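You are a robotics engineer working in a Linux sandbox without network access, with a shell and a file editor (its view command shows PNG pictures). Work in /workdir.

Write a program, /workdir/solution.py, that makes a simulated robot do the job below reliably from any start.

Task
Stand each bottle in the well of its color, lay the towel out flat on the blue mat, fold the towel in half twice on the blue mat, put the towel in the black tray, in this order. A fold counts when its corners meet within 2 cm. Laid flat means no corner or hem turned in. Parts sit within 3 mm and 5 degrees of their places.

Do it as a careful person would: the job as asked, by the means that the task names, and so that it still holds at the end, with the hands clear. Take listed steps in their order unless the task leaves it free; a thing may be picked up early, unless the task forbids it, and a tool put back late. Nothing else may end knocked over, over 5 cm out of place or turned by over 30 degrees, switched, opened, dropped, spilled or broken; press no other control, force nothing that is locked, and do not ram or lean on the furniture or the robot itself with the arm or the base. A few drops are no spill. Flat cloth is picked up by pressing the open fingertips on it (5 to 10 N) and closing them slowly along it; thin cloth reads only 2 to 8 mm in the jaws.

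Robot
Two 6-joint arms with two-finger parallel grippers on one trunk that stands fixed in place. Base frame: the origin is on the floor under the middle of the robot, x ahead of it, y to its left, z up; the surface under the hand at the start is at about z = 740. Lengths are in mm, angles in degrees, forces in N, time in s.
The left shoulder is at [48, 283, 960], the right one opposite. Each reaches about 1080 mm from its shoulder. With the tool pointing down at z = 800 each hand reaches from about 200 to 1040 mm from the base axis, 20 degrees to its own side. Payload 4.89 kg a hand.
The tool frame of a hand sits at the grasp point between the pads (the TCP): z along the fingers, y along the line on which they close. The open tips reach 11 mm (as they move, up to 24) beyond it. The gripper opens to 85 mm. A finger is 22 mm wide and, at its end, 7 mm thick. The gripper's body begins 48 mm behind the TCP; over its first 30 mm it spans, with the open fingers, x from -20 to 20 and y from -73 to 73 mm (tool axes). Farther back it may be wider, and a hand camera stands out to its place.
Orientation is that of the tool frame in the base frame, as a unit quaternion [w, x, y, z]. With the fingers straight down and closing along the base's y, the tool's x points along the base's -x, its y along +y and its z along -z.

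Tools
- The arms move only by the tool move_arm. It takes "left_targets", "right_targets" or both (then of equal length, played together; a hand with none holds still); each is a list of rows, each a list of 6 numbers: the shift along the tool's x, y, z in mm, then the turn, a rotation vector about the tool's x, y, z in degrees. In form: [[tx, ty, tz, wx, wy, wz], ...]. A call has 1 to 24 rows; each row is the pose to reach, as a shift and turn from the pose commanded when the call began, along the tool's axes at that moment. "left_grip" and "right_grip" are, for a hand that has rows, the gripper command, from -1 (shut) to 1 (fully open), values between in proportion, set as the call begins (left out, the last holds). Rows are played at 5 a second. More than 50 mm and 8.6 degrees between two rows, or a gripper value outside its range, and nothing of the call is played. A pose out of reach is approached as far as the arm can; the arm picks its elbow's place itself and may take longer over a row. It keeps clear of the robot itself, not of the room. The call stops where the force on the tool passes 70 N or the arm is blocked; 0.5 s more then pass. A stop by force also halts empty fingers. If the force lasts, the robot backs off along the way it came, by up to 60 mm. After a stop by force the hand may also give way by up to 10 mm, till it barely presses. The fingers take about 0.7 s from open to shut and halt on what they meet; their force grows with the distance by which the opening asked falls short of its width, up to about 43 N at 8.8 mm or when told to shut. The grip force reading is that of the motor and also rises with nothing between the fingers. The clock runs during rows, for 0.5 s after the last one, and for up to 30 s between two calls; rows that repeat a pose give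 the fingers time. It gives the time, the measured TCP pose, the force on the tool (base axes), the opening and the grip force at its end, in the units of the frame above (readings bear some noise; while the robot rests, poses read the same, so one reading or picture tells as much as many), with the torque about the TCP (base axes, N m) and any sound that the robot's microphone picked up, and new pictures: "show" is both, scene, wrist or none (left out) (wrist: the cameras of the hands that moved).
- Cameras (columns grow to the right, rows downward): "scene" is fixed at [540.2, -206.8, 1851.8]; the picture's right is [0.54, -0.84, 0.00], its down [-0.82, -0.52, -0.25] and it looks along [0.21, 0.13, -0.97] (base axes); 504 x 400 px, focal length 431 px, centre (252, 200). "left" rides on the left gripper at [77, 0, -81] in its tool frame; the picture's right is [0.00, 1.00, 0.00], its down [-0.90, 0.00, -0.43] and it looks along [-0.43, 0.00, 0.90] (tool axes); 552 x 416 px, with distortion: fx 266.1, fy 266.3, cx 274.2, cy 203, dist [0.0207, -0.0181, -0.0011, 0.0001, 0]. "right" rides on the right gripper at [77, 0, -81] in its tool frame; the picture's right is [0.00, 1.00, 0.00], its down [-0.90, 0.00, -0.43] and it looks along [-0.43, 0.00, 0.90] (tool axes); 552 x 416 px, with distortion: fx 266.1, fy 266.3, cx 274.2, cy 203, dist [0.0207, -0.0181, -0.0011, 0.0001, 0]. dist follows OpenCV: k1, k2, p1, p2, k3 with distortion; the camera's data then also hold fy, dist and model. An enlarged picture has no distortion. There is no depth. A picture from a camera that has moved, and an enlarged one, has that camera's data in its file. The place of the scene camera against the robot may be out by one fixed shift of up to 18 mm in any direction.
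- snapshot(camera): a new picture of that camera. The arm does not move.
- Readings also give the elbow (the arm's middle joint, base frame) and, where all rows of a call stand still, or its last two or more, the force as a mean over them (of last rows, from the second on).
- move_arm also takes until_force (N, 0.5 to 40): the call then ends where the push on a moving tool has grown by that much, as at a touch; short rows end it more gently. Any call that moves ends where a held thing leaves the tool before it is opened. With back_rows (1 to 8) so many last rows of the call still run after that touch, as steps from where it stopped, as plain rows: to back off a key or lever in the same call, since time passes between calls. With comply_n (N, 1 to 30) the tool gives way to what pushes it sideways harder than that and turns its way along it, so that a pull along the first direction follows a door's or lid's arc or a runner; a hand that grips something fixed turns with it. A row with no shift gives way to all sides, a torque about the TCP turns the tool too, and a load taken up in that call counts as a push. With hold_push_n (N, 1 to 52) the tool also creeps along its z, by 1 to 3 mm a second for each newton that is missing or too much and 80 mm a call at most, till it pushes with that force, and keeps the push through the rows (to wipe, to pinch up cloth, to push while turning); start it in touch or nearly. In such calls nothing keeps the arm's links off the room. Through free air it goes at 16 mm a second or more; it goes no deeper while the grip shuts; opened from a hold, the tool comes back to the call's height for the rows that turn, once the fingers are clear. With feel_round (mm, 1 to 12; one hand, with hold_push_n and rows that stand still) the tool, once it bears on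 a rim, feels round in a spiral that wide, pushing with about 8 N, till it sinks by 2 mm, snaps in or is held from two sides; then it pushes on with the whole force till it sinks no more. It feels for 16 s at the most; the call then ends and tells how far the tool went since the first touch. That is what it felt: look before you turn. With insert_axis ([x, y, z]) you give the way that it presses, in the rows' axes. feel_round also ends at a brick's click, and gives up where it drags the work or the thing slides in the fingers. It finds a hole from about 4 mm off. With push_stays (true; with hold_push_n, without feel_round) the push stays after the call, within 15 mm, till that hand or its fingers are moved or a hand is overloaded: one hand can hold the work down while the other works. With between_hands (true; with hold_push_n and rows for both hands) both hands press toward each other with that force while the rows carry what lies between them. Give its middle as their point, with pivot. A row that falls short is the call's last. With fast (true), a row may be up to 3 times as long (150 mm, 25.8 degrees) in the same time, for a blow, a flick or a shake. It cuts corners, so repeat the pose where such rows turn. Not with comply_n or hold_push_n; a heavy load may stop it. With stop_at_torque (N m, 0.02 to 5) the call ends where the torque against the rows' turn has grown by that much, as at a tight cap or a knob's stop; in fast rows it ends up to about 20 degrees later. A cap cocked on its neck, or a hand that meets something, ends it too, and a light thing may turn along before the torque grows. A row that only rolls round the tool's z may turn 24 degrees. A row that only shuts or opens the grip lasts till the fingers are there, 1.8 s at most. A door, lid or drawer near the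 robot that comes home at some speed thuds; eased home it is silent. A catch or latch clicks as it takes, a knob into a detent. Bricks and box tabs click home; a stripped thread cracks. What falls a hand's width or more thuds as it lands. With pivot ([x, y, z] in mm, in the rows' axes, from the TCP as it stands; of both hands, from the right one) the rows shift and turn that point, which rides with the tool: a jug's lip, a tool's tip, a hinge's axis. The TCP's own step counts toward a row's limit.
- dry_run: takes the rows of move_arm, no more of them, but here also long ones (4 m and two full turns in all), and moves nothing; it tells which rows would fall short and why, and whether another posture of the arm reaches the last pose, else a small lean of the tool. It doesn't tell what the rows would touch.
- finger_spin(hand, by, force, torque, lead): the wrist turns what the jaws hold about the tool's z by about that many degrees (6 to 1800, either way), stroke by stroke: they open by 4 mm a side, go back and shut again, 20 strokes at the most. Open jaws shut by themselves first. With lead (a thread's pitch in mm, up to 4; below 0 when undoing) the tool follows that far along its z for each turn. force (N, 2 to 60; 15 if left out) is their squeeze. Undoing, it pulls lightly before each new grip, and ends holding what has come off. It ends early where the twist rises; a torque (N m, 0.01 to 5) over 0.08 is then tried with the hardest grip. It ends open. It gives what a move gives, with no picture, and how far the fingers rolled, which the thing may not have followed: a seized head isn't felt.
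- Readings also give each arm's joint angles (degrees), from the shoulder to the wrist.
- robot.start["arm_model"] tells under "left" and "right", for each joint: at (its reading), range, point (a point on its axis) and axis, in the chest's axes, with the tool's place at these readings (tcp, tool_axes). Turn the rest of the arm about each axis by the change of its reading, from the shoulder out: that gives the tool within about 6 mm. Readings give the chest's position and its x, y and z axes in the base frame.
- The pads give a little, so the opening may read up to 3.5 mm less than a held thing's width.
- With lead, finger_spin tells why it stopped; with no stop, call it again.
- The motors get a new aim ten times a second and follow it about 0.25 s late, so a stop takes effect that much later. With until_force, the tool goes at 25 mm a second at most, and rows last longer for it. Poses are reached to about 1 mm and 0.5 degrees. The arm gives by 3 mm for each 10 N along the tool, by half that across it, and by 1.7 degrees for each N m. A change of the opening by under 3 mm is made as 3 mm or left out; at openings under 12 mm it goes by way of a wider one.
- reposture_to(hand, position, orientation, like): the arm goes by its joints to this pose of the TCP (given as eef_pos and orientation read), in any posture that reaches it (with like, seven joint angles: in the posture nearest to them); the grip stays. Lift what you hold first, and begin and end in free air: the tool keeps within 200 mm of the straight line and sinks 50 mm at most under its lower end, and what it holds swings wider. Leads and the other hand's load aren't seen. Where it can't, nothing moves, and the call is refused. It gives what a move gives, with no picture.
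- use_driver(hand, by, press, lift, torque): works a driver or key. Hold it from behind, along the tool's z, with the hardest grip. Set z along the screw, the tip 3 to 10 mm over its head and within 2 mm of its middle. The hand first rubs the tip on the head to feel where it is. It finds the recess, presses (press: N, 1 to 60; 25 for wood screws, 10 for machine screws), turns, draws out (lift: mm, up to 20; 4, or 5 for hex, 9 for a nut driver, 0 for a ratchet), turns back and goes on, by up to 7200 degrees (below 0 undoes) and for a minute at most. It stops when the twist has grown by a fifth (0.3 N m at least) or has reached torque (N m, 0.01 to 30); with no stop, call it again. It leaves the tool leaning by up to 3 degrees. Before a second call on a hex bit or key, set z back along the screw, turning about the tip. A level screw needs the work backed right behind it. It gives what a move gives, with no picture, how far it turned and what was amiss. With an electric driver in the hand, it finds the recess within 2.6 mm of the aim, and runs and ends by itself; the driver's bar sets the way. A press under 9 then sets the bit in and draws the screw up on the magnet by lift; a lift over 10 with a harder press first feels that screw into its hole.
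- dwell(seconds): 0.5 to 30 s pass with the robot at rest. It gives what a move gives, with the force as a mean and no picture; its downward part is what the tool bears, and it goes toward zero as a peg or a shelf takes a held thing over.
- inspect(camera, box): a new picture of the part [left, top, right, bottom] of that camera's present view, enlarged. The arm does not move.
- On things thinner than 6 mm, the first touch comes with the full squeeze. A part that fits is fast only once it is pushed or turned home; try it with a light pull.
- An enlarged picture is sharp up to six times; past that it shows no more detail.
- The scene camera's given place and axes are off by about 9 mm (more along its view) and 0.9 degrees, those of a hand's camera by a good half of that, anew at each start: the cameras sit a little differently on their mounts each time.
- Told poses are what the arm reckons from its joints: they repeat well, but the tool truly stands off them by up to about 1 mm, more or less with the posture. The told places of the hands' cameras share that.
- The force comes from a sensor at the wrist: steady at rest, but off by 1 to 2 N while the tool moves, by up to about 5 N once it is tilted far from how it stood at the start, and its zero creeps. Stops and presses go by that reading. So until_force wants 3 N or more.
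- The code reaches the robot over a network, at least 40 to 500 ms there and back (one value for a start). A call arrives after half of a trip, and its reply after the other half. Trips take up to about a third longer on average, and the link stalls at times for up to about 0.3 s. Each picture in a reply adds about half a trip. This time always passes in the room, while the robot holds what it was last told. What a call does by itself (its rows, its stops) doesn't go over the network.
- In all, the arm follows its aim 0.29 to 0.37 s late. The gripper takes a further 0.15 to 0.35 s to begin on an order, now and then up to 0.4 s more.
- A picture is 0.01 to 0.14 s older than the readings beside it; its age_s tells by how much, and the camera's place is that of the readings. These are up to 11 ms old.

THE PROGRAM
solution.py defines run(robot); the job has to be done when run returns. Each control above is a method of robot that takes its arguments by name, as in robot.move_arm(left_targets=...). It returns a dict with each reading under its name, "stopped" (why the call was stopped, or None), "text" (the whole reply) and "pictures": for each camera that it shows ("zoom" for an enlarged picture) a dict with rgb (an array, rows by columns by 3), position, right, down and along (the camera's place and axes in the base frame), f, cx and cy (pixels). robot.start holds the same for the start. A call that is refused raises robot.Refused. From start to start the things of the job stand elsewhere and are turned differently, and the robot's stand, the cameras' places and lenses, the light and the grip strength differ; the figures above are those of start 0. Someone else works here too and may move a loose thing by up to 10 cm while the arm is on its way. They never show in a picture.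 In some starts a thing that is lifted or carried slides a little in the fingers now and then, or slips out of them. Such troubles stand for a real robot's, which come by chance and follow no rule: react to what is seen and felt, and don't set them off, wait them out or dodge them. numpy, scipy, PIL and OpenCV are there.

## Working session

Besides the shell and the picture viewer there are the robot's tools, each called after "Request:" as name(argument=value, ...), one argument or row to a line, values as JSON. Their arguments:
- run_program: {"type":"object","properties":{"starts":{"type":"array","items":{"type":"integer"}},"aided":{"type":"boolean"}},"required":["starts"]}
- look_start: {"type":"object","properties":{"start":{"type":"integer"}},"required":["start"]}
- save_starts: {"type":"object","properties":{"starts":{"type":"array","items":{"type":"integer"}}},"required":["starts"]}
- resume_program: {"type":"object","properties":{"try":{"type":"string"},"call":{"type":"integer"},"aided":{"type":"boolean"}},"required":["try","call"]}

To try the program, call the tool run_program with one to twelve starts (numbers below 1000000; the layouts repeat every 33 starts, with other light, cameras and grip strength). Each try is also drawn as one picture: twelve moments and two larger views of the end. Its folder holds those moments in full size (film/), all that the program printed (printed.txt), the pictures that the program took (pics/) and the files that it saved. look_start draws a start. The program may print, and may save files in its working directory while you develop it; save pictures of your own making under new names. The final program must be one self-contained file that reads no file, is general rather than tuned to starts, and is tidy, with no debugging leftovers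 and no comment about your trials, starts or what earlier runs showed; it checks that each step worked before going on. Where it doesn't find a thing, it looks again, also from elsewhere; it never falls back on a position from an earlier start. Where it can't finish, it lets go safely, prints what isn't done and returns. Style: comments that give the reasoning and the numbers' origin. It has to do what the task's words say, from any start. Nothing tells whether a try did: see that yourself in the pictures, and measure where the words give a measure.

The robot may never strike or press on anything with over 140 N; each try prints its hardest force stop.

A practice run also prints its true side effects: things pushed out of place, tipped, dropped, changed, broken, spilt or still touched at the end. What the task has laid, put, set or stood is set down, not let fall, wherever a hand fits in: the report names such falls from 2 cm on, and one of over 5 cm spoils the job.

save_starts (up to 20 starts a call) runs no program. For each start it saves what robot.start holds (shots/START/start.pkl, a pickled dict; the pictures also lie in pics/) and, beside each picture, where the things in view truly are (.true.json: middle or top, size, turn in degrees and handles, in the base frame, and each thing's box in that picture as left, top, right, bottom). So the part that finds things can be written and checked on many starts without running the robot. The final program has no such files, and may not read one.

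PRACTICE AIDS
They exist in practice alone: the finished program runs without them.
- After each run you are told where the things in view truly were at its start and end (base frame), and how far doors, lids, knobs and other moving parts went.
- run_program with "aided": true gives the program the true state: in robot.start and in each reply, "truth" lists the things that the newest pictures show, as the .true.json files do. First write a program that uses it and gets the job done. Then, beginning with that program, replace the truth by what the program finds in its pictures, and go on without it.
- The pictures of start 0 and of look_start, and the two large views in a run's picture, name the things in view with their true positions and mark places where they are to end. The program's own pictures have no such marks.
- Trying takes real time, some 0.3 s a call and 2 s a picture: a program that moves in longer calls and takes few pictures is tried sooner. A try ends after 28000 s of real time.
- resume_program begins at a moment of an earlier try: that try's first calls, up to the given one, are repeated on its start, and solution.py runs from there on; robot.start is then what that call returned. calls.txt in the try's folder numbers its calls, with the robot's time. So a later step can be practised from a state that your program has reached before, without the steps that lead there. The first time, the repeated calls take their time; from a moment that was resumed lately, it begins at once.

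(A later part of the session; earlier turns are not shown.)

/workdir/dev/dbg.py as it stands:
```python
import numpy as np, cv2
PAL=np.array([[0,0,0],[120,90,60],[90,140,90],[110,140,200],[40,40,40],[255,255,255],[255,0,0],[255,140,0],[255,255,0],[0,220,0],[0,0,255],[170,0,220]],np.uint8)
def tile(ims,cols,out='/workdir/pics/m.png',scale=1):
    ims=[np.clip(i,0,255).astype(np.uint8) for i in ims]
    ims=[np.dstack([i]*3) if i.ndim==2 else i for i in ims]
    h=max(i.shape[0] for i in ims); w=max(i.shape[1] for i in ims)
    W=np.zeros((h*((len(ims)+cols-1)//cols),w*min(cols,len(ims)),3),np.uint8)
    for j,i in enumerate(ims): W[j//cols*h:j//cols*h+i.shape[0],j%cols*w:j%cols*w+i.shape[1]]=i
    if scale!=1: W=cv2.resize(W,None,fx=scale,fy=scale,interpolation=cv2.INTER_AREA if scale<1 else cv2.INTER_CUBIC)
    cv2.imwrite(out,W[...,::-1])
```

```bash
cd /workdir/dev; cat parts/50_*.py parts/60_*.py
```

```text
# ---------------------------------------------------------------- step 1: the bottles

class BottleSorter:
    """Stands each bottle in its well. The right hand fills the caddy; a bottle that it cannot
    take there in one go (too far off, or lying) is first stood on a free spot of the mat."""

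    GRIP_HEIGHT = 72.0      # the pads then hold the body's top 18 mm, and the nozzle clears the palm
    GRIP_HEIGHT_LYING = 52.0
    APPROACH_WIDTH = 52.0   # 9 mm of room on either side of the bottle
    RELEASE_WIDTH = 44.0    # enough to let go between the bottles in the caddy
    ROOM = 4.0              # least gap between the hand and anything else

    def __init__(self, bench):
        self.bench, self.body = bench, bench.body

    def run(self):
        """Takes the bottles in the order of the instruction card. Returns the colors left over."""
        tries = dict.fromkeys(COLOR_NAMES, 0)
        while True:
            waiting = [color for color in COLOR_NAMES if not self.is_home(color)]
            open_ones = [color for color in waiting if tries[color] < 7]
            if not open_ones:
                return waiting
            color = min(open_ones, key=lambda c: tries[c] // 3)     # a hard one waits for more room
            tries[color] += 1
            log("== bottle", COLOR_NAMES[color], tries[color])  #DEV
            if color not in self.bench.bottles or not self.advance(self.bench.bottles[color]):
                self.bench.recount_bottles()

    def is_home(self, color):
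        return color in self.bench.bottles and self.bench.in_well(self.bench.bottles[color])

    # ---- planning

    def room(self, hand, pose, width, color):
        """Gap round the hand at this pose; negative if it does not fit or cannot get there."""
        arm = self.body.arms[hand]
        if not (arm.reaches(pose) and arm.reaches(self.hover(pose))):
            return -1.0
        points = pose.point + hand_points(width) @ pose.axes.T
        if points[:, 2].min() < MAT_Z + 1:
            return -1.0
        return self.bench.clearance(points, skip=color)

    @staticmethod
    def hover(pose):
        """80 mm back, where the fingertips are above the nozzles and the camera sees the bottle."""
        return pose.shifted(35 * UP - 45 * pose.axes[:, 2])

    def grasp_pose(self, bottle, yaw, tilt):
        """The fingers always close level and across the bottle; the hand leans about that line."""
        if bottle.upright:
            return Pose(bottle.point(self.GRIP_HEIGHT), tool_axes(yaw, tilt))
        axes = tool_axes(heading(bottle.axis) + yaw, tilt, heading(-bottle.axis))
        return Pose(bottle.point(self.GRIP_HEIGHT_LYING) - 14 * axes[:, 2], axes)

    def grasps(self, bottle):
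        """The ways to take a bottle, best first: hand, yaw and tilt."""
        if bottle.upright:
            ways = grid(np.arange(0, 360, 10), [0, 15, -15, 25, -25, 35, -35, 45, -45])
        else:       # leaning toward its bottom, so that a quarter turn stands it up
            ways = grid([0, 180], [30, 38, 45, 52, 60])
        found = []
        for hand in HANDS:
            for yaw, tilt in ways:
                pose = self.grasp_pose(bottle, yaw, tilt)
                room = self.room(hand, pose, self.APPROACH_WIDTH, bottle.color)
                if room > self.ROOM:
                    lean = abs(tilt) if bottle.upright else abs(tilt - 45)
                    roll = abs(self.body.arms[hand].posture(pose)[3])
                    found.append((lean + 20 * (hand == "left") + 3 * max(0, 14 - room) + 0.04 * roll, hand, yaw, tilt))
        return [way[1:] for way in sorted(found)]

    def standing_pose(self, hand, grasp, bottle, foot):
        """The best pose in which the hand stands the bottle, as held in `grasp`, on `foot`; or None."""
        upright = rotation(turn_between(bottle.axis, UP))
        best, best_cost = None, np.inf
        for turn in np.arange(-180, 180, 5):
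            matrix = rotation(UP * turn) @ upright
            pose = Pose(foot + matrix @ (grasp.point - bottle.foot), matrix @ grasp.axes)
            room = self.room(hand, pose, self.RELEASE_WIDTH, bottle.color)
            if room > 1:
                rolls = [self.body.arms[hand].coordinates(p)[6] for p in (grasp, pose)]
                cost = 6 * max(0, 12 - room) + 0.05 * abs(rolls[1] - rolls[0])
                if cost < best_cost:
                    best, best_cost = pose, cost
        return best

    def free_spots(self, bottle):
        """Spots on the mat, nearest first, from which the right hand can take a bottle straight down."""
        spots = at_height(placed(grid(around(140, 35), around(175, 35)), self.bench.poses["mat"]), MAT_Z)
        spots = [spot for spot in spots if self.bench.clearance(spot[None] + UP * 20, bottle.color) > 55
                 and self.body.arms["right"].reaches(Pose(spot + UP * 150, tool_axes(0)), spare=40)]
        return sorted(spots, key=lambda spot: dist(spot, bottle.foot))

    def plan(self, bottle):
        """Hand, yaw, tilt and the spot on the mat to take it to (None: straight to its well)."""
        ways = self.grasps(bottle)
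        for hand, yaw, tilt in ways[:12]:
            grasp = self.grasp_pose(bottle, yaw, tilt)
            if hand == "right" and bottle.upright and abs(tilt) <= 15 \
                    and self.standing_pose(hand, grasp, bottle, self.bench.well(bottle.color)):
                return hand, yaw, tilt, None
        for hand, yaw, tilt in ways[:6]:
            for spot in self.free_spots(bottle)[:25]:
                if self.standing_pose(hand, self.grasp_pose(bottle, yaw, tilt), bottle, spot):
                    return hand, yaw, tilt, spot
        return None

    # ---- doing

    def advance(self, bottle):
        """One pick and place. False if afterwards it is not known where the bottle is."""
        plan = self.plan(bottle)
        log("plan", plan)  #DEV
        if plan is None:
            return False
        hand, yaw, tilt, spot = plan
        self.bench.park([other for other in HANDS if other != hand])
        self.bench.travel({hand: self.hover(self.grasp_pose(bottle, yaw, tilt))}, height=900.0,
                          widths={hand: self.APPROACH_WIDTH}, rest=2, show="wrist")
        seen = self.look_again(self.body.view(hand), bottle)
        if seen is None:
            return False
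        grasp = self.grasp_pose(seen, yaw, tilt)
        if dist(seen.foot, bottle.foot) > 10 or self.room(hand, grasp, self.APPROACH_WIDTH, seen.color) < 1:
            return True     # things have moved: plan anew
        held = self.take(hand, seen, grasp)
        return held is not None and self.stand(hand, held, spot)

    def look_again(self, view, bottle):
        """Measures the bottle from near by, and notes where its neighbours are now."""
        bench = self.bench
        places = bench.free_places(bottle.foot, 200)
        for color, other in list(bench.bottles.items()):
            if color != bottle.color and other.upright and not bench.in_well(other):
                found, score = find_bottle(view, color, places)
                if score > 0.8:
                    bench.bottles[color] = found
        for reach, least in ((12, 0.45), (130, 0.7)):
            found, score = find_bottle(view, bottle.color, bench.free_places(bottle.foot, reach), not bottle.upright)
            log("seen", found, score, truth(self.body, COLOR_NAMES[bottle.color] + " sq"))  #DEV
            if score > least:
                bench.bottles[bottle.color] = found
                return found
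        return None

    def holds(self, hand):
        """The pads give, so a 34 mm body reads 30.5 to 34 mm."""
        return 28 < self.body.width(hand) < 38

    def take(self, hand, bottle, grasp):
        """Grips the bottle. Returns it in the tool's frame, or None with the hand clear again."""
        body = self.body
        if not body.move({hand: [self.hover(grasp), grasp]}, step=20, rest=1):
            body.settle(hand, grasp, within=1.0)
            body.stay([hand], widths={hand: 20.0})
        if not self.holds(hand):
            self.let_go(hand, self.APPROACH_WIDTH)
            return None
        point, axes = body.pose(hand)
        centred = np.array([1.0, 0.0, 1.0])     # the closing fingers centre it between them
        return Bottle(bottle.color, (bottle.foot - point) @ axes * centred, unit(bottle.axis @ axes * centred))

    def let_go(self, hand, width, **options):
        self.body.stay([hand], widths={hand: width})
        self.body.move({hand: self.hover(self.body.pose(hand))}, step=25, **options)

    def carried(self, hand, held):
        point, axes = self.body.pose(hand)
        return Bottle(held.color, point + axes @ held.foot, axes @ held.axis)

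    def check_hold(self, hand, held, view):
        """Measures how the bottle sits between the pads now: it may have slid or swung there."""
        point, axes = self.body.pose(hand)
        before = self.carried(hand, held)
        slides, swings = grid(np.arange(-6, 25, 3), np.arange(-24, 25, 3)).T
        turns = Rotation.from_rotvec(swings[:, None] * axes[:, 1], degrees=True)
        feet = point + turns.apply(before.point(-slides[:, None]) - point)
        directions = turns.apply(before.axis)
        scores = bottle_scores(view, held.color, feet, directions) - 0.003 * (np.abs(slides) + np.abs(swings))
        guess = Bottle(held.color, feet[scores.argmax()], directions[scores.argmax()])
        fits = [fit_bottle(view, start, [start.axis], axes[:, 1], point) for start in (before, guess)]
        bottle, outline = max(fits, key=lambda fit: fit[1])
        now = Bottle(held.color, (bottle.foot - point) @ axes, bottle.axis @ axes)
        log("in hand", held.foot, held.axis * 57.3, "->", now.foot, now.axis * 57.3, [f[1] for f in fits], truth(self.body, COLOR_NAMES[held.color] + " sq"))  #DEV
        return now if outline > 0.4 and dist(now.foot, held.foot) > 2.0 else held

    def stand(self, hand, held, spot):
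        """Carries the bottle to its well, or to `spot`, and stands it there."""
        body, bench, color = self.body, self.bench, held.color
        bench.bottles.pop(color)
        rim = CADDY_Z if spot is None else MAT_Z
        for _ in range(4):
            target = bench.well(color) if spot is None else spot
            pose = self.standing_pose(hand, body.pose(hand), self.carried(hand, held), target)
            if pose is None:
                break
            above = pose.shifted(UP * (rim + 30 - target[2]))
            high = dist(body.pose(hand).point[:2], above.point[:2]) > 12
            bench.travel({hand: above}, height=Bench.TRAVEL_Z if high else 0.0, rest=2, show="wrist")
            if not self.holds(hand):
                return False
            view = body.view(hand)
            held = self.check_hold(hand, held, view)
            if spot is None:
                if not bench.check_caddy(view):
                    break
                target = bench.well(color)
            if dist(self.carried(hand, held).foot[:2], target[:2]) < 12:
                if self.lower(hand, held, target, rim):
                    return self.release(hand, held, target)
                if not self.holds(hand):
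                    return False
        return spot is None and self.put_back(hand, held)

    def put_back(self, hand, held):
        """The well was not to be had: stands the bottle on the mat, and finds the caddy anew."""
        bottle = self.carried(hand, held)
        for spot in self.free_spots(bottle):
            if self.standing_pose(hand, self.body.pose(hand), bottle, spot):
                self.bench.bottles[held.color] = bottle
                done = self.stand(hand, held, spot)
                old = self.bench.poses["caddy"]
                self.bench.find("caddy")
                new, self.bench.poses["caddy"] = self.bench.poses["caddy"], old
                self.bench.move_caddy(new)
                return done
        return False

    def lower(self, hand, held, target, rim):
        """Lowers the bottle till it stands on `target`. False, and lifted again, if it sticks."""
        body = self.body
        bottle, grasp = self.carried(hand, held), body.pose(hand)
        upright = rotation(turn_between(bottle.axis, UP))
        final = Pose(target + upright @ (grasp.point - bottle.foot), upright @ grasp.axes)
        entry = final.shifted(UP * (rim + 5 - target[2]))
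        body.move({hand: [entry.shifted(UP * 12), entry]}, step=12, rest=1)
        body.settle(hand, entry)
        body.move({hand: final.shifted(-6 * UP)}, step=4, until_force=5.0)

        def height():
            return self.carried(hand, held).foot[2] - target[2]

        if height() > 8 and rim > target[2] and self.holds(hand):
            # It sits on the rim: feel round for the well, then go on down.
            body.stay([hand], hold_push_n=10.0, feel_round=4.0, insert_axis=[float(c) for c in -held.axis])
            if height() < rim - target[2] - 3:
                body.move({hand: body.pose(hand).shifted(-(height() + 6) * UP)}, step=4, until_force=6.0)
        log("lowered to", self.carried(hand, held).foot, truth(self.body, COLOR_NAMES[held.color] + " sq"))  #DEV
        if height() < 8 and self.holds(hand):
            return True
        body.move({hand: body.pose(hand).raised_to(entry.point[2] + 25)}, step=15)
        return False

    def release(self, hand, held, target):
        """Lets go, and looks whether the bottle stands where it should."""
        self.let_go(hand, self.RELEASE_WIDTH, rest=2, show="wrist")
        view = self.body.view(hand)
        bottle = Bottle(held.color, target, UP)
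        feet = target + at_height(grid(*[around(3, 1.5)] * 2), 0.0)
        score = bottle_scores(view, held.color, feet, np.broadcast_to(UP, feet.shape), sunk=True).max()
        log("released", score, target, truth(self.body, COLOR_NAMES[held.color] + " sq"))  #DEV
        if score > 0.5:
            self.bench.bottles[held.color] = bottle
        return score > 0.5
# ---------------------------------------------------------------- handling cloth

class Spoiled(Exception):
    """The towel is not as the next move needs it: it has to be put down and looked at anew."""


def tip_pose(xy, z, yaw, tilt, width):
    """The hand with the middle of its fingertips over `xy` and their lowest edges at height z.
    It leans about the line on which the fingers close, so that both touch."""
    axes = tool_axes(yaw, tilt)
    return Pose(at_height(xy, z + FINGER_HALF * abs(axes[2, 0])) - tip_reach(width) * axes[:, 2], axes)


def edge_pose(xy, z, inward, tilt, width):
    """The same with the tips leaned `inward` and their lowest edges on `xy`."""
    return tip_pose(xy + inward * FINGER_HALF * np.cos(np.radians(tilt)), z, heading(inward), tilt, width)


class Cloth:
    """Looking at the towel, and what the hands can do to it."""

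    PUSH = 8.0      # the task advises 5 to 10 N for pinching up cloth

    def __init__(self, bench):
        self.bench, self.body = bench, bench.body
        self.holding = set()

    @property
    def mat(self):
        return self.bench.poses["mat"][:2]

    # ---- looking

    def allowed(self, xy):
        bench = self.bench
        on_table = (xy[..., 0] > bench.near_edge + 4) & (xy[..., 0] < self.mat[0] + MAT_SIZE[0] / 2 + 25)
        return (on_table | bench.inside("tray", TRAY_SIZE, xy, 40)) & ~bench.inside("caddy", CADDY_SIZE, xy, 15)

    def outline(self, view, about=None, margin=60.0):
        """The towel in a view: near the points `about`, or anywhere on the table."""
        if about is None:
            about = self.mat + [[-200, -600], [220, 650]]
        about = np.reshape(about, (-1, 2))
        return Outline(view, about.min(0) - margin, about.max(0) + margin, self.allowed)

    def look(self):
        """The whole towel, from the scene camera, or from a hand where that does not show it all."""
        free = [hand for hand in HANDS if hand not in self.holding]
        self.bench.park(free, rest=1)
        whole = self.body.view("scene")
        best = self.outline(whole)
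        if best:
            frame = np.r_[best.points - 40, best.points + 40]
            best = self.outline(self.body.close_up(whole, at_height(frame, MAT_Z)), best.points)
        if self.holding or best and best.open_share() > 0.9 and best.centre[1] < self.mat[1] + 250:
            return self.noted(best)
        spots = [best.centre] if best else []
        for spot in spots + [self.mat + [0, y] for y in (0, 380, -380)]:
            hand = "left" if spot[1] > self.mat[1] - 100 else "right"
            self.bench.park([other for other in HANDS if other != hand])
            outline = self.outline(self.bench.look_from({hand: (spot[0] + 10, spot[1], 1060, 0)})[hand])
            if outline and (outline.open_share() > 0.9 or not best or outline.area > best.area):
                best = outline
            if best and best.open_share() > 0.8:
                break
        if not best:
            raise GiveUp("the towel was not found")
        return self.noted(best)

    def noted(self, outline):  #DEV
        if outline:  #DEV
            tlog("look", f"v{outline.view.number} area {outline.area / TOWEL_SIZE.prod():.3f} open {outline.open_share():.2f}", *outline.box(), [(*c.point.round().astype(int).tolist(), round(c.score, 1)) for c in outline.corners])  #DEV
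        return outline  #DEV

    # ---- planning

    def touch_pose(self, hand, xy, yaws, width, turn=0.0):
        """The best pose for pressing the fingertips on `xy`, with its yaw; None if there is none.
        `yaws` maps each yaw that would do to its cost. The roll joint must have `turn` degrees left."""
        arm, z = self.body.arms[hand], float(self.bench.surface_z(xy)) + LAYER
        best, best_cost = None, np.inf
        for yaw, cost in yaws.items():
            for tilt in (0, 12, -12, 24, -24, 36, -36):
                pose = tip_pose(xy, z, yaw, tilt, width)
                if cost + abs(tilt) < best_cost and arm.reaches(pose) and arm.reaches(pose.backed(80)):
                    room = self.bench.clearance(pose.point + hand_points(width) @ pose.axes.T)
                    roll = arm.posture(pose)[3]
                    total = cost + abs(tilt) + 4 * max(0, 20 - room) + 4 * max(0, abs(roll - turn) - 130) + abs(roll) / 20
                    if room > 5 and total < best_cost:
                        best, best_cost = (pose, yaw), total
        return best

    # ---- doing

    def press(self, hands, push):
        """Lets the fingertips creep down till they all press with about this force."""
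        for _ in range(5):
            self.body.stay(hands, rows=4, hold_push_n=push)
            if all(-self.body.force(hand) @ self.body.pose(hand).axes[:, 2] > 0.7 * push for hand in hands):
                return
        raise Spoiled("the fingers found nothing to press on")

    def touch(self, poses, push):
        """Comes down along the fingers, which leaves the cloth where it is, and presses."""
        if self.body.move({hand: [pose.backed(15), pose.backed(2)] for hand, pose in poses.items()}, step=20, rest=1):
            raise Spoiled("the hand was stopped on its way down")
        self.press(list(poses), push)

    def pinch(self, poses, width):
        """Closes the pressing fingers bit by bit: they go no deeper while they shut, yet their
        tips move out by up to 6 mm, and the push has to follow."""
        self.touch(poses, self.PUSH)
        self.holding |= set(poses)
        for opening in np.linspace(width, 0, int(np.ceil(width / 14)) + 1)[1:]:
            self.body.stay(list(poses), hold_push_n=self.PUSH, widths=dict.fromkeys(poses, opening))

    def holds(self, hand):
        """A pinch of cloth reads 1.2 to 4 mm; empty fingers read none."""
        return self.body.width(hand) > 0.6

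    def carry(self, paths, **options):
        """Moves with the towel in hand, and makes sure that it is still there."""
        stopped = self.body.move(paths, **options)
        if stopped and "until_force" not in options or not all(self.holds(hand) for hand in self.holding):
            raise Spoiled(stopped or "the towel slipped from the fingers")
        return stopped

    def unpinch(self, hands, width):
        """Opens the fingers while they press lightly, which spreads out what they had gathered."""
        self.press(hands, 4.0)
        for opening in np.linspace(0, width, 5)[1:]:
            self.body.stay(hands, hold_push_n=4.0, widths=dict.fromkeys(hands, opening))
        self.withdraw(hands)

    def let_go(self, hands, width=26.0):
        self.body.stay(hands, rows=2, widths=dict.fromkeys(hands, width))
        self.withdraw(hands)

    def withdraw(self, hands):
        self.holding -= set(hands)
        self.body.move({hand: [self.body.pose(hand).backed(by) for by in (30, 80)] for hand in hands}, step=20)

    def wipe(self, strokes, width, push):
        """Presses the fingertips on the cloth and drags it along: hand -> (pose, shift)."""
        self.touch({hand: pose for hand, (pose, _) in strokes.items()}, push)
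        self.body.move({hand: self.body.pose(hand).shifted(at_height(shift, 0.0)) for hand, (_, shift) in strokes.items()},
                       step=4, rest=1, hold_push_n=push)
        self.body.move({hand: self.body.pose(hand).shifted(15 * UP) for hand in strokes}, step=10)

    def put_down(self):
        """Lets whatever the hands still hold down on the mat, and frees them."""
        body, hands = self.body, [hand for hand in HANDS if hand in self.holding]
        full = [hand for hand in hands if self.holds(hand)]
        empty = [hand for hand in hands if hand not in full]
        if empty:
            self.let_go(empty)
            self.bench.park(empty)
        if full:
            tips = {hand: body.pose(hand).tip for hand in full}
            half = min(dist(*tips.values()) / 2, 200.0) if len(full) == 2 else 0.0
            paths = {}
            for hand, tip in tips.items():
                arm = body.arms[hand]
                yaw, xy = arm.coordinates(body.pose(hand))[6], self.mat + [0, 40 + SIDE[hand] * half]
                high = max(tip[2], 1000.0)
                paths[hand] = [arm.leaning(point, yaw) for point in
                               (at_height(tip, high), at_height(xy + [80, 0], high), at_height(xy - [120, 0], MAT_Z + 25))]
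            body.move(paths, step=30)
            self.let_go(full, 45.0)
```

```bash
cd /workdir/dev; cat parts/70_*.py
```

```text
# ---------------------------------------------------------------- step 2: laying the towel flat

class Spreader:
    """Gravity sorts the towel out. Hung from one corner, its lowest point is the opposite one;
    stretched between those two and laid down, it shows the other two; and hung from the ends of
    a long hem, it can be laid flat. How far the hands get apart tells which corners they hold."""

    INSET, WIDTH = 30.0, 55.0       # a corner is pinched this far inside its tip, from this opening
    LONG_SPAN = 324.0               # between the fingertips; 225 for a short hem, 434 for a diagonal
    HANG_Z = 1045.0                 # the towel then hangs just clear of the table

    def __init__(self, cloth):
        self.cloth, self.bench, self.body = cloth, cloth.bench, cloth.body
        self.offsets = {}           # each hand's yaw against the inward direction of its corner
        self.wipes = 0

    @property
    def middle(self):
        """Where the towel is to lie: near the robot, for reach, and away from the caddy."""
        return self.cloth.mat + [-25.0, 8.0]

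    # ---- judging

    @staticmethod
    def sides(corners):
        """Lengths of the right, far, left and near side, less what they are on a flat towel."""
        return np.array([dist(corners[k].point, corners[(k + 1) % 4].point) - TOWEL_SIZE[k % 2] for k in range(4)])

    def is_open(self, outline):
        """All four corners show, and it lies on the mat: the rest can be wiped out."""
        corners = outline.four_corners()
        return (min(corner.score for corner in corners) > 0.25 and outline.area > 0.75 * TOWEL_SIZE.prod()
                and (np.abs(self.sides(corners)) < 55).all() and abs(outline.box()[0][2]) < 12
                and self.bench.inside("mat", MAT_SIZE, outline.points, 3).all())

    def is_flat(self, outline):
        """A corner or hem that is turned in takes away a sharp, striped corner or 20 mm of a side.
        A smooth towel measures 96 % of its area, as the outline runs just inside the hem."""
        corners, lenient = outline.four_corners(), self.wipes >= 2
        return (self.is_open(outline) and min(corner.score for corner in corners) > 0.55
                and self.sides(corners).min() > (-16 if lenient else -11)
                and outline.area > (0.92 if lenient else 0.945) * TOWEL_SIZE.prod())

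    # ---- one round

    def improve(self, outline):
        if self.is_open(outline) and self.wipes < 4:
            self.wipes += 1
            return self.smooth(outline)
        self.wipes = 0
        pair = self.long_hem(outline)
        if pair:
            side = self.body_side(pair["left"], pair["right"].point)
            self.take(pair, self.aims(side))
        else:
            side = 0
            self.take_diagonal(outline)
        for _ in range(3):
            span = self.stretch(side)
            if abs(span - self.LONG_SPAN) < 35:
                return self.lay_flat(span, side or 1)
            side = self.change_corner(span)
        raise Spoiled("no long hem was got hold of")

    # ---- corners

    @staticmethod
    def aims(side):
        """Headings into the cloth from the two held corners when the towel trails toward +x
        (side 1) or -x (side -1), or is stretched along its diagonal (0)."""
        return {hand: -SIDE[hand] * (90 - 45 * side) for hand in HANDS}

    @staticmethod
    def body_side(left_corner, right_point):
        """The side on which the towel trails once the hem between the hands runs along y."""
        return 1 if cross(right_point - left_corner.point, left_corner.inward) > 0 else -1

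    def grip(self, hand, corner, aim):
        """The fingers close across the corner, or askew where room or reach want it."""
        inward = heading(corner.inward)
        yaws = {inward + flip + skew: abs(skew) for skew in (0, 15, -15, 30, -30, 45, -45) for flip in (0, 180)}
        return self.cloth.touch_pose(hand, corner.point + self.INSET * corner.inward, yaws, self.WIDTH, wrap(aim - inward))

    def long_hem(self, outline):
        """Two of the towel's own corners whose long hems run toward each other, or None."""
        best, best_score = None, 0.45
        for left, right in itertools.permutations(outline.corners, 2):
            line = right.point - left.point
            side = self.body_side(left, right.point)
            if (line[1] < 0 and 280 < np.linalg.norm(line) < 410 and cross(line, right.inward) * side > 0
                    and min(unit(line) @ left.hem, -unit(line) @ right.hem) > 0.75):
                score = min(left.score, right.score) * np.interp(np.linalg.norm(line), [280, 385], [0.6, 1.0])
                pair = {"left": left, "right": right}
                if score > best_score and all(self.grip(hand, pair[hand], self.aims(side)[hand]) for hand in HANDS):
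                    best, best_score = pair, score
        return best

    def take(self, corners, aims):
        """Pinches a corner with each of these hands, after a near look at it."""
        grips = {hand: self.grip(hand, corner, aims[hand]) for hand, corner in corners.items()}
        if not all(grips.values()):
            raise Spoiled("a corner is out of reach")
        self.bench.travel({hand: pose.backed(80) for hand, (pose, _) in grips.items()}, height=920.0,
                          widths=dict.fromkeys(corners, self.WIDTH), rest=1, show="wrist")
        poses = {}
        for hand, corner in corners.items():
            pose, yaw = grips[hand]
            outline = self.cloth.outline(self.body.view(hand), corner.point, 130)
            seen = outline and outline.corner_near(corner.point, 22)
            log("near look", hand, corner, seen, "yaw", yaw)  #DEV
            if seen and seen.inward @ corner.inward > 0.8:
                shift = seen.point + self.INSET * seen.inward - (corner.point + self.INSET * corner.inward)
                pose, corner = pose.shifted(at_height(shift, 0.0)), seen
            elif not outline or not -15 < outline.covers(corner.point) < 15:
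                raise Spoiled("the towel has been moved")
            poses[hand], self.offsets[hand] = pose, yaw - heading(corner.inward)
        self.cloth.pinch(poses, self.WIDTH)

    def holding_at(self, hand, xy, z, aim):
        return self.body.arms[hand].leaning(at_height(xy, z), aim + self.offsets[hand])

    def lifted(self, hand, by):
        pose = self.body.pose(hand)
        return self.body.arms[hand].leaning(pose.tip + by * UP, self.body.arms[hand].coordinates(pose)[6])

    # ---- moves

    def take_diagonal(self, outline):
        """The left hand hangs the towel from the likeliest corner and draws it out along y; the
        right one takes the far end."""
        def promise(corner):    # a tip that stands out from the heap is likely to lie in one layer
            return corner.score + dist(corner.point, outline.centre) / 300 - corner.angle / 400

        corners = sorted(outline.corners, key=promise, reverse=True)
        corner = next((c for c in corners if self.grip("left", c, -90)), None)
        if corner is None:
            return self.fetch(outline)
        self.bench.park(["right"])
        self.take({"left": corner}, {"left": -90})
        # The diagonal is 495 mm long. Drawn 480 mm along, the towel's end is dragged a little and lies flat.
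        start = np.array([self.cloth.mat[0] - 45, max(self.cloth.mat[1] - 60, -120)])
        self.cloth.carry({"left": [self.lifted("left", 200), self.holding_at("left", start + [0, 250], 1190, -90),
                                   self.holding_at("left", start, 1190, -90)]}, rest=3)
        self.cloth.carry({"left": [self.holding_at("left", start + [0, y], z, -90)
                                   for y, z in ((15, 1140), (230, 880), (400, 785), (480, 775))]}, step=30)
        outline, tip = self.cloth.look(), self.body.pose("left").tip[:2]
        ends = [c for c in outline.corners if dist(c.point, tip) > 230]
        if not ends:
            raise Spoiled("the towel did not hang out")
        self.take({"right": max(ends, key=lambda c: dist(c.point, tip) + 50 * c.score)}, {"right": 90})

    def fetch(self, outline):
        """The right hand takes a towel that lies beyond the left one's reach; it is then put down on the mat."""
        self.bench.park(["left"])
        grip = self.cloth.touch_pose("right", outline.points.mean(0), dict.fromkeys(range(-90, 91, 30), 0), self.WIDTH)
        if grip:
            self.bench.travel({"right": grip[0].backed(80)}, widths={"right": self.WIDTH})
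            self.cloth.pinch({"right": grip[0]}, self.WIDTH)
        raise Spoiled("the towel lay out of reach")

    def spread_to(self, xy, z, span, side):
        aims = self.aims(side)
        return {hand: self.holding_at(hand, xy + [0, SIDE[hand] * span / 2], z, aims[hand]) for hand in HANDS}

    def span(self):
        return dist(*(self.body.pose(hand).tip for hand in HANDS))

    def stretch(self, side):
        """Lifts the towel and draws the hands apart till it pulls. Returns their distance."""
        middle, slack = self.middle + [0, 20 if side else 80], min(self.span() - 25, 390)
        up = self.spread_to(middle, self.HANG_Z, slack, side)
        # Rising by different ways, the hands must not get farther apart than they are.
        self.cloth.carry({hand: [self.lifted(hand, 110), up[hand]] for hand in HANDS}, step=30, rest=2)
        taut = self.cloth.carry(self.spread_to(middle, self.HANG_Z, 480, side), step=5, until_force=3.5)
        log("span", self.span(), taut)  #DEV
        peek(self.body, "stretched")  #DEV
        if not taut:
            raise Spoiled("the towel never came taut")
        return self.span()

    def change_corner(self, span):
        """Lays the towel down toward the robot, so that its free corners trail, and moves the left
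        hand to the one at the other end of the right hand's long hem. Returns the towel's side."""
        end = self.cloth.mat + [-150, 90]
        steps = [self.spread_to(end + [x, 0], z, span - 10, 0) for x, z in ((215, 1000), (205, 940), (80, 810), (0, 758))]
        self.cloth.carry({hand: [step[hand] for step in steps] for hand in HANDS}, step=25)
        self.cloth.let_go(["left"], 45.0)
        outline, held = self.cloth.look(), self.body.pose("right").tip[:2]

        def promise(corner):    # the held corner's own tip lies some 25 mm beyond the fingers
            line = held - corner.point
            return corner.score * (1 + max(0, unit(line) @ corner.hem)) - abs(np.linalg.norm(line) - 370) / 150

        for corner in sorted(outline.corners, key=promise, reverse=True):
            side = self.body_side(corner, held)
            if corner.score > 0.3 and dist(corner.point, held) > 240 and self.grip("left", corner, self.aims(side)["left"]):
                self.take({"left": corner}, self.aims(side))
                return side
        raise Spoiled("no free corner shows")

    def lay_flat(self, span, side):
        """The free hem meets the mat first; the hands then draw away from it and down at about
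        45 degrees, 25 mm farther than the towel is wide, so that it is dragged smooth."""
        end = self.middle - [side * 112, 0]
        steps = [self.spread_to(end + [side * x, 0], z, span - 8, side)
                 for x, z in ((295, self.HANG_Z), (285, 980), (125, 838), (42, 778), (0, 752))]
        for hand, aim in self.aims(side).items():
            yaws = {aim + self.offsets[hand] + skew: abs(skew) for skew in (0, 15, -15, 30, -30, 45, -45)}
            level = self.cloth.touch_pose(hand, steps[-1][hand].tip[:2], yaws, self.WIDTH)
            if level:
                steps[-1][hand] = level[0].backed(10)
        self.cloth.carry(steps[0], step=30, rest=3)
        self.cloth.carry({hand: [step[hand] for step in steps[1:]] for hand in HANDS}, step=25)
        self.cloth.unpinch(HANDS, self.WIDTH)

    def smooth(self, outline):
        """Wipes the ends of the shorter long hem out to where they belong; the rest holds by its weight."""
        near_right, far_right, far_left, near_left = outline.four_corners()
        hems = [{"left": near_left, "right": near_right}, {"left": far_left, "right": far_right}]
        loose, firm = sorted(hems, key=lambda hem: dist(hem["left"].point, hem["right"].point))
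        along = unit(firm["left"].point - firm["right"].point)
        outward = left_of(along) * np.sign(cross(along, loose["left"].point - firm["left"].point))
        middle = (firm["left"].point + firm["right"].point) / 2 + TOWEL_SIZE[0] * outward
        strokes = {}
        for hand, corner in loose.items():
            out = unit(outward + SIDE[hand] * along)
            shift = middle + SIDE[hand] * along * TOWEL_SIZE[1] / 2 - corner.point + 3 * out
            grip = self.cloth.touch_pose(hand, corner.point - 24 * out + shift, dict.fromkeys(range(-135, 180, 45), 0), 0.0)
            if grip:
                strokes[hand] = grip[0].shifted(at_height(-shift, 0.0)), shift
        log("wipe", {hand: s[1] for hand, s in strokes.items()})  #DEV
        if strokes:
            self.bench.travel({hand: pose.backed(40) for hand, (pose, _) in strokes.items()}, height=920.0,
                              widths=dict.fromkeys(strokes, 0.0))
            self.cloth.wipe(strokes, 0.0, 4.0)
```

```bash
cd /workdir/dev; cat parts/80_*.py parts/90_*.py r_all.py xp.py mk.sh vv.py build.py
```

```text
# ---------------------------------------------------------------- steps 3 and 4: folding, and the tray

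class Folder:
    """Each fold is pinched up at both ends of its own line and lifted, so that the halves hang
    side by side, and is then laid down like a sheet. The corners are never touched and stay smooth."""

    WIDTH = 60.0        # from this opening a pinch gathers the same 20 mm from either side
    HEM_TILT = 32.0     # at 18 degrees or less the fingers only catch the upper of two hems
    STRIP = 9.0         # of the lower hem must lie bare for the fingers' edges

    def __init__(self, cloth):
        self.cloth, self.bench, self.body = cloth, cloth.bench, cloth.body

    # ---- judging

    @staticmethod
    def fits(outline, size, under, over):
        """Whether the outline is a full rectangle of about this size. Halves whose corners miss
        each other by 20 mm make it 10 mm longer, or 20 mm wider."""
        excess = outline.box()[1] - size
        return bool((excess > -np.array(under)).all() and (excess < over).all() and outline.area > 0.88 * np.prod(size))

    def is_half(self, outline):
        return self.fits(outline, TOWEL_SIZE / [1, 2], (12, 14), (15, 9))

    def is_quarter(self, outline):
        return self.fits(outline, TOWEL_SIZE / 2, (22, 14), (12, 16))

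    # ---- the folding move

    def course(self, poses, turn, axis, stations):
        """The hands' ways when they turn the line between them back by `turn` and carry its middle
        through the stations. Where one falls short it swings about that line, which runs along
        `axis`. Returns the ways with the largest swing, or None."""
        middle = np.mean([pose.tip for pose in poses.values()], axis=0)
        square = rotation(-turn * UP)
        paths, largest = {hand: [] for hand in poses}, 0
        for hand, pose in poses.items():
            for station in stations:
                tip = station + at_height(square @ (pose.tip - middle), 0.0)
                for swing in sorted(range(-45, 46, 5), key=abs):
                    axes = rotation(swing * np.array(axis)) @ square @ pose.axes
                    step = Pose(tip - tip_reach(0) * axes[:, 2], axes)
                    if self.body.arms[hand].reaches(step):
                        break
                else:
                    return None
                paths[hand].append(step)
                largest = max(largest, abs(swing))
        return paths, largest

    def hang_and_lay(self, turn, axis, stations):
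        """The first two stations lift the towel, the others lay it down."""
        course = self.course({hand: self.body.pose(hand) for hand in HANDS}, turn, axis, stations)
        if course is None:
            raise Spoiled("the fold is out of reach")
        peek(self.body, "pinched")  #DEV
        self.cloth.carry({hand: path[:2] for hand, path in course[0].items()}, step=22, rest=4)
        peek(self.body, "hanging")  #DEV
        self.cloth.carry({hand: path[2:] for hand, path in course[0].items()}, step=16, rest=1)
        peek(self.body, "down")  #DEV
        self.cloth.let_go(HANDS)

    # ---- first fold

    def plan_first(self, near, far, turn):
        """Which hand takes the far hem, and how it leans: the poses and the stations of the lay.
        The halves are 180 mm long; drawn 235 mm along, the lower one is dragged taut."""
        across, best = polar(turn), None
        centre = (near + far) / 2
        for shift in (0, -20, 20):
            end = np.array([self.cloth.mat[0] - 25, self.cloth.mat[1] + 150 + shift])
            stations = [at_height(centre, MAT_Z + 110)] + [at_height(end - [0, y], MAT_Z + z) for y, z in
                                                            ((235, 215), (222, 175), (110, 75), (45, 25), (0, 10))]
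            for far_hand, near_hand in (HANDS, HANDS[::-1]):
                for tilt in (25, 32, 39):
                    poses = {far_hand: tip_pose(far - 14 * across, MAT_Z + LAYER, turn, tilt, self.WIDTH),
                             near_hand: tip_pose(near + 14 * across, MAT_Z + LAYER, turn, 25, self.WIDTH)}
                    course = self.course(poses, turn, (1, 0, 0), stations)
                    if course and all(self.body.arms[hand].reaches(pose) for hand, pose in poses.items()):
                        cost = course[1] + tilt + abs(shift)
                        if best is None or cost < best[0]:
                            best = cost, poses, stations
        log("fold plan", best)  #DEV
        if best is None:
            raise Spoiled("the long hems are out of reach")
        return best[1:]

    def fold_first(self, outline):
        near_right, far_right, far_left, near_left = (corner.point for corner in outline.four_corners())
        near, far = (near_right + near_left) / 2, (far_right + far_left) / 2
        across = unit(far - near)
        near, far = outline.side_at(near, -across), outline.side_at(far, across)
        poses, stations = self.plan_first(near, far, heading(across))
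        self.bench.travel({hand: pose.backed(100) for hand, pose in poses.items()}, height=900.0,
                          widths=dict.fromkeys(HANDS, self.WIDTH), rest=1, show="wrist")
        near_hand = min(HANDS, key=lambda hand: poses[hand].point[0])
        self.confirm(near_hand, [near_right, near_left])
        self.cloth.pinch(poses, self.WIDTH)
        self.hang_and_lay(heading(across), (1, 0, 0), stations)

    def confirm(self, hand, corners):
        """Makes sure, just before the fingers go down, that nobody has moved the towel."""
        outline = self.cloth.outline(self.body.view(hand), corners, 100)
        gaps = [np.linalg.norm(outline.points - corner, axis=1).min() if outline else np.inf for corner in corners]
        log("confirm", gaps, [outline.corner_near(c, 15) for c in corners] if outline else None)  #DEV
        if max(gaps) > 10:
            raise Spoiled("the towel has been moved")

    # ---- second fold

    def bare_strip(self, hem, along):
        """Strokes the upper layer back till a strip of the lower hem lies bare, so that the edges
        of the fingers land on the lower layer and gather both. Returns the middle of that hem."""
        hover = edge_pose(hem, MAT_Z + 25, along, self.HEM_TILT, self.WIDTH)
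        for stroke in range(5):
            self.body.move({"right": hover}, step=15, rest=2, show="wrist")
            view = self.body.view("right")
            offset = hem_offset(view, hem, -along, 35)
            if offset is None:
                break
            hem = hem - offset * along
            strips = [ledge(view, hem + side * left_of(along) * self.WIDTH / 2, -along, 7) for side in (-1, 1)]
            tlog("strip", offset, strips)  #DEV
            if min(strips) > self.STRIP - 2:
                return hem
            pose = edge_pose(hem + (max(strips) + 5) * along, MAT_Z + 2 * LAYER, along, self.HEM_TILT, self.WIDTH)
            self.cloth.wipe({"right": (pose, (self.STRIP - min(strips) + 2) * along)}, self.WIDTH, 5.0)
        raise Spoiled("the lower hem would not show")

    def fold_second(self, outline):
        """The right hand takes the two hems, the left one the first fold. The halves are 130 mm
        long and spread as they hang: it takes a draw of 220 mm to pull the lower one taut."""
        near_right, far_right, far_left, near_left = (corner.point for corner in outline.four_corners())
        hem, fold = (near_right + far_right) / 2, (near_left + far_left) / 2
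        along = unit(fold - hem)
        hem, fold = outline.side_at(hem, -along), outline.side_at(fold, along)
        poses = {"right": edge_pose(hem, MAT_Z, along, self.HEM_TILT, self.WIDTH),
                 "left": edge_pose(fold - 4 * along, MAT_Z + LAYER, -along, 25, self.WIDTH)}
        for hand, pose in poses.items():
            if not self.body.arms[hand].reaches(pose) or self.bench.clearance(pose.point + hand_points(self.WIDTH) @ pose.axes.T) < 5:
                raise Spoiled("there is no room for the second fold")
        self.bench.travel({hand: pose.backed(100) for hand, pose in poses.items()}, height=900.0,
                          widths=dict.fromkeys(HANDS, self.WIDTH), rest=1, show="wrist")
        self.confirm("right", [near_right, far_right])
        hem = self.bare_strip(hem, along)
        poses["right"] = edge_pose(hem + along, MAT_Z + LAYER / 2, along, self.HEM_TILT, self.WIDTH)
        self.cloth.pinch(poses, self.WIDTH)
        end = self.cloth.mat + [-160, 50]
        stations = [at_height((hem + fold) / 2, MAT_Z + 120)] + [at_height(end + [x, 0], MAT_Z + z) for x, z in
                                                                  ((220, 170), (220, 140), (140, 75), (60, 20), (0, 11))]
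        self.hang_and_lay(heading(along) - 90, (0, 1, 0), stations)

    # ---- the tray

    SCOOP_WIDTH, SCOOP_LEAN, SCOOP_OUTSIDE, SCOOP_FOLLOW = 36.0, 12.0, 8.0, 0.5

    def scoop(self, outline):
        """Takes the middle of the second fold, which joins all four layers. The hand leans so that
        its outer finger slides on the mat, and follows the closing fingers so that the inner one
        stays put: if it moved, it would drag the top layer along."""
        pose, _ = outline.box()
        inward, width = polar(pose[2]), self.SCOOP_WIDTH
        fold = outline.side_at(pose[:2], -inward, 20)
        axes = tool_axes(pose[2] + 90, self.SCOOP_LEAN, pose[2])
        lowest = (width / 2 + 7) * abs(axes[2, 1])
        grip = Pose(at_height(fold + (width / 2 - self.SCOOP_OUTSIDE) * inward, MAT_Z + lowest) - tip_reach(width) * axes[:, 2], axes)
        self.bench.travel({"right": grip.backed(100)}, height=900.0, widths={"right": width}, rest=1, show="wrist")
        self.confirm("right", [corner.point for corner in outline.four_corners()[::3]])
        self.cloth.touch({"right": grip}, 3.0)
        self.cloth.holding.add("right")
        start = self.body.pose("right")
        for opening in np.linspace(width, 0, 4)[1:]:
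            closed = width - max(opening, 4)
            shift = at_height(self.SCOOP_FOLLOW * closed * inward, -closed / 2 * abs(axes[2, 1]) + 0.8)
            self.body.move({"right": start.shifted(shift)}, rest=1, widths={"right": opening})
        peek(self.body, "scooped")  #DEV

    def put_in_tray(self, outline):
        """The packet only lies flat in the tray with its fold along the long wall. So it is hung
        over the far wall and drawn toward the near one, which pulls all its layers taut again."""
        self.scoop(outline)
        arm, tray = self.body.arms["right"], self.bench.poses["tray"]
        across = wrap(tray[2], 180)

        def over(u, z, lean):
            tip = at_height(tray[:2] + u * polar(across), z)
            for more in range(0, 45, 5):
                axes = tool_axes(across + 90, lean + more, across)
                pose = Pose(tip - tip_reach(0) * axes[:, 2], axes)
                if arm.reaches(pose, 20):
                    break
            return arm.nearest(pose)

        here = self.body.pose("right")
        lift = [here.shifted(np.array(shift, float)) for shift in ((-10, 0, 30), (40, 0, 130), (90, 0, 220))]
        self.cloth.carry({"right": lift + [over(60, 990, 15), over(125, 930, 25)]}, step=25, rest=4)
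        peek(self.body, "over the tray")  #DEV
        self.cloth.carry({"right": [over(115, TRAY_RIM_Z + 110, 25), over(40, TRAY_RIM_Z + 48, 10),
                                    over(-25, TRAY_FLOOR_Z + 26, -5), over(-62, TRAY_FLOOR_Z + 14, -10)]}, step=14, rest=1)
        self.cloth.let_go(["right"])

    def look_in_tray(self):
        tray = self.bench.poses["tray"]
        view = self.bench.look_from({"right": (tray[0] - 20, tray[1], 960, 0)})["right"]
        outline = self.cloth.outline(view, tray[:2], 220)
        self.cloth.noted(outline)  #DEV
        return outline

    def is_in_tray(self, outline):
        return outline and self.is_quarter(outline) and self.bench.inside("tray", TRAY_SIZE, outline.points, 6).all()
# ---------------------------------------------------------------- the whole job

TOWEL_STEPS = ("lay the towel flat", "fold it once", "fold it a second time", "put it in the tray")


class TowelJob:
    """Looks at the towel before every move and does the next step only if the last one shows as
    done. Whatever goes wrong, it starts over by laying the towel flat."""

    ROUNDS = 40

    def __init__(self, bench):
        self.bench, self.cloth = bench, Cloth(bench)
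        self.spreader, self.folder = Spreader(self.cloth), Folder(self.cloth)
        self.done = 0       # steps seen to be done
        self.tried = 0      # steps carried out

    def run(self):
        for _ in range(self.ROUNDS):
            try:
                if self.advance():
                    return
            except Spoiled as trouble:
                log("SPOILED", trouble)  #DEV
                self.cloth.put_down()
        raise GiveUp("too many tries")

    def advance(self):
        """One look and one move. True once the towel lies folded in the tray."""
        folder, tried = self.folder, self.tried
        if tried == 4 and folder.is_in_tray(folder.look_in_tray()):
            self.done = 4
            return True
        outline = self.cloth.look()
        if tried == 3 and folder.is_quarter(outline):
            self.done, move = 3, folder.put_in_tray
        elif tried == 2 and folder.is_half(outline):
            self.done, move = 2, folder.fold_second
        elif self.spreader.is_flat(outline):
            self.done, move = 1, folder.fold_first
        else:
            self.done, move = 0, self.spreader.improve
        log("== step", self.done, move.__name__, f"#{_CALLS[0]}")  #DEV
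        STEP_HOOK(self)  #DEV
        self.tried = self.done
        move(outline)
        self.tried = self.done + 1
        return False


def run(robot):
    robot = Spy(robot)  #DEV
    bench = Bench(Body(robot))
    bench.survey()
    left_over = BottleSorter(bench).run()
    dump_bench(bench)  #DEV
    log("== bottles done", left_over, f"#{_CALLS[0]}")  #DEV
    job = TowelJob(bench)
    job.run()
    bench.park()
_run = run
def run(robot):
    MAX_STEPS[0] = 9
    LIMIT[0] = 3000
    try: _run(robot)
    except DevStop: print("dev stop")
    except GiveUp as e: print("gave up", e)
# helpers for experiments (appended after the dev build)
def resume(robot, folder, calls=0):
    robot = Spy(robot); _CALLS[0] = calls
    d = _pickle.load(open(f"/workdir/runs/{folder}/bench.pkl", "rb"))
    robot.start.setdefault("arm_model", d["arm_model"])
    body = Body(robot); bench = Bench(body)
    body.fixes = d["fixes"]; bench.poses = d["poses"]; bench.bottles = {c: Bottle(*b) for c, b in d["bottles"].items()}
    bench.near_edge = d.get("near_edge", bench.poses["mat"][0] - 208)
    dump_bench(bench)
    return body, bench

P = lambda *p: np.array(p, float)
import os
def claim(n):
    for k in range(n):
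        try:
            os.close(os.open(f"/workdir/dev/claims/{k}", os.O_CREAT | os.O_EXCL)); return k
        except FileExistsError: pass
    return 0
#!/bin/bash
cd /workdir/dev; cat xp.py $1 > /tmp/runner.py; python3 build.py dev /tmp/runner.py
import pickle,glob,json,numpy as np,cv2
import build; exec(build.source(True))
LOGFILE=None
from dbg import tile
def load(f):
    d=pickle.load(open(f,'rb')); v=View(d['camera'],d['picture'],d['fix'],d['gain']); v.state=d['state']; return v
def pose_of(v,h=None):
    h=h or v.camera; w,x,y,z=v.state[h+'_orientation']
    return Pose(np.array(v.state[h+'_eef_pos'],float),Rotation.from_quat([x,y,z,w]).as_matrix())
def pic(png,fix):
    import json
    d=json.load(open(png[:-4]+'.json')); d['rgb']=cv2.imread(png)[...,::-1]
    return View('x',d,fix)
def ortho(v,x0,x1,y0,y1,cell=1.0,z=744.):
    xs=np.arange(x1,x0,-cell); ys=np.arange(y1,y0,-cell)
    return v.color_at(at_height(np.stack(np.meshgrid(xs,ys,indexing='ij'),-1),z))
def draw(o,low,high,true=None,cell=1.5,text=None):
    im=np.clip(ortho(o.view,low[0],high[0],low[1],high[1],cell,o.z),0,255).astype(np.uint8).copy()
    px=lambda p:(int(round((high[1]-p[1])/cell)),int(round((high[0]-p[0])/cell)))
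    for p in o.points[::4]: cv2.circle(im,px(p),0,(255,255,255),-1)
    for c in o.corners:
        col=(255,0,0) if c.score>0.5 else (255,200,0)
        cv2.line(im,px(c.point),px(c.point+25*c.inward),col,1); 
        if c.score>0.3: cv2.line(im,px(c.point),px(c.point+40*c.hem),(255,0,255),1)
        cv2.putText(im,f'{c.score:.1f}',tuple(np.add(px(c.point-16*c.inward),(-10,4))),0,0.4,col,1)
    if true is not None:
        for p in true: cv2.circle(im,px(p),3,(0,255,255),1)
    if text: cv2.putText(im,text,(3,12),0,0.42,(255,255,255),1)
    return im
import glob,sys,re
def source(dev):
    s=''
    for f in sorted(glob.glob('/workdir/dev/parts/*.py')):
        t=open(f).read()
        if '_dev' in f and not dev: continue
        s+=t.rstrip('\n')+'\n\n\n'
    if not dev: s=''.join(l for l in s.splitlines(True) if '#DEV' not in l)
    s=re.sub(r'\n{4,}','\n\n\n',s)
    return s.rstrip('\n')+'\n'
if __name__=='__main__':
    mode=sys.argv[1]
    s=source(mode!='final')
    if len(sys.argv)>2: s+='\n\n'+open(sys.argv[2]).read()
    compile(s,'solution.py','exec')
    open('/workdir/solution.py','w').write(s); open('/workdir/dev/sol.py','w').write(source(True))
```

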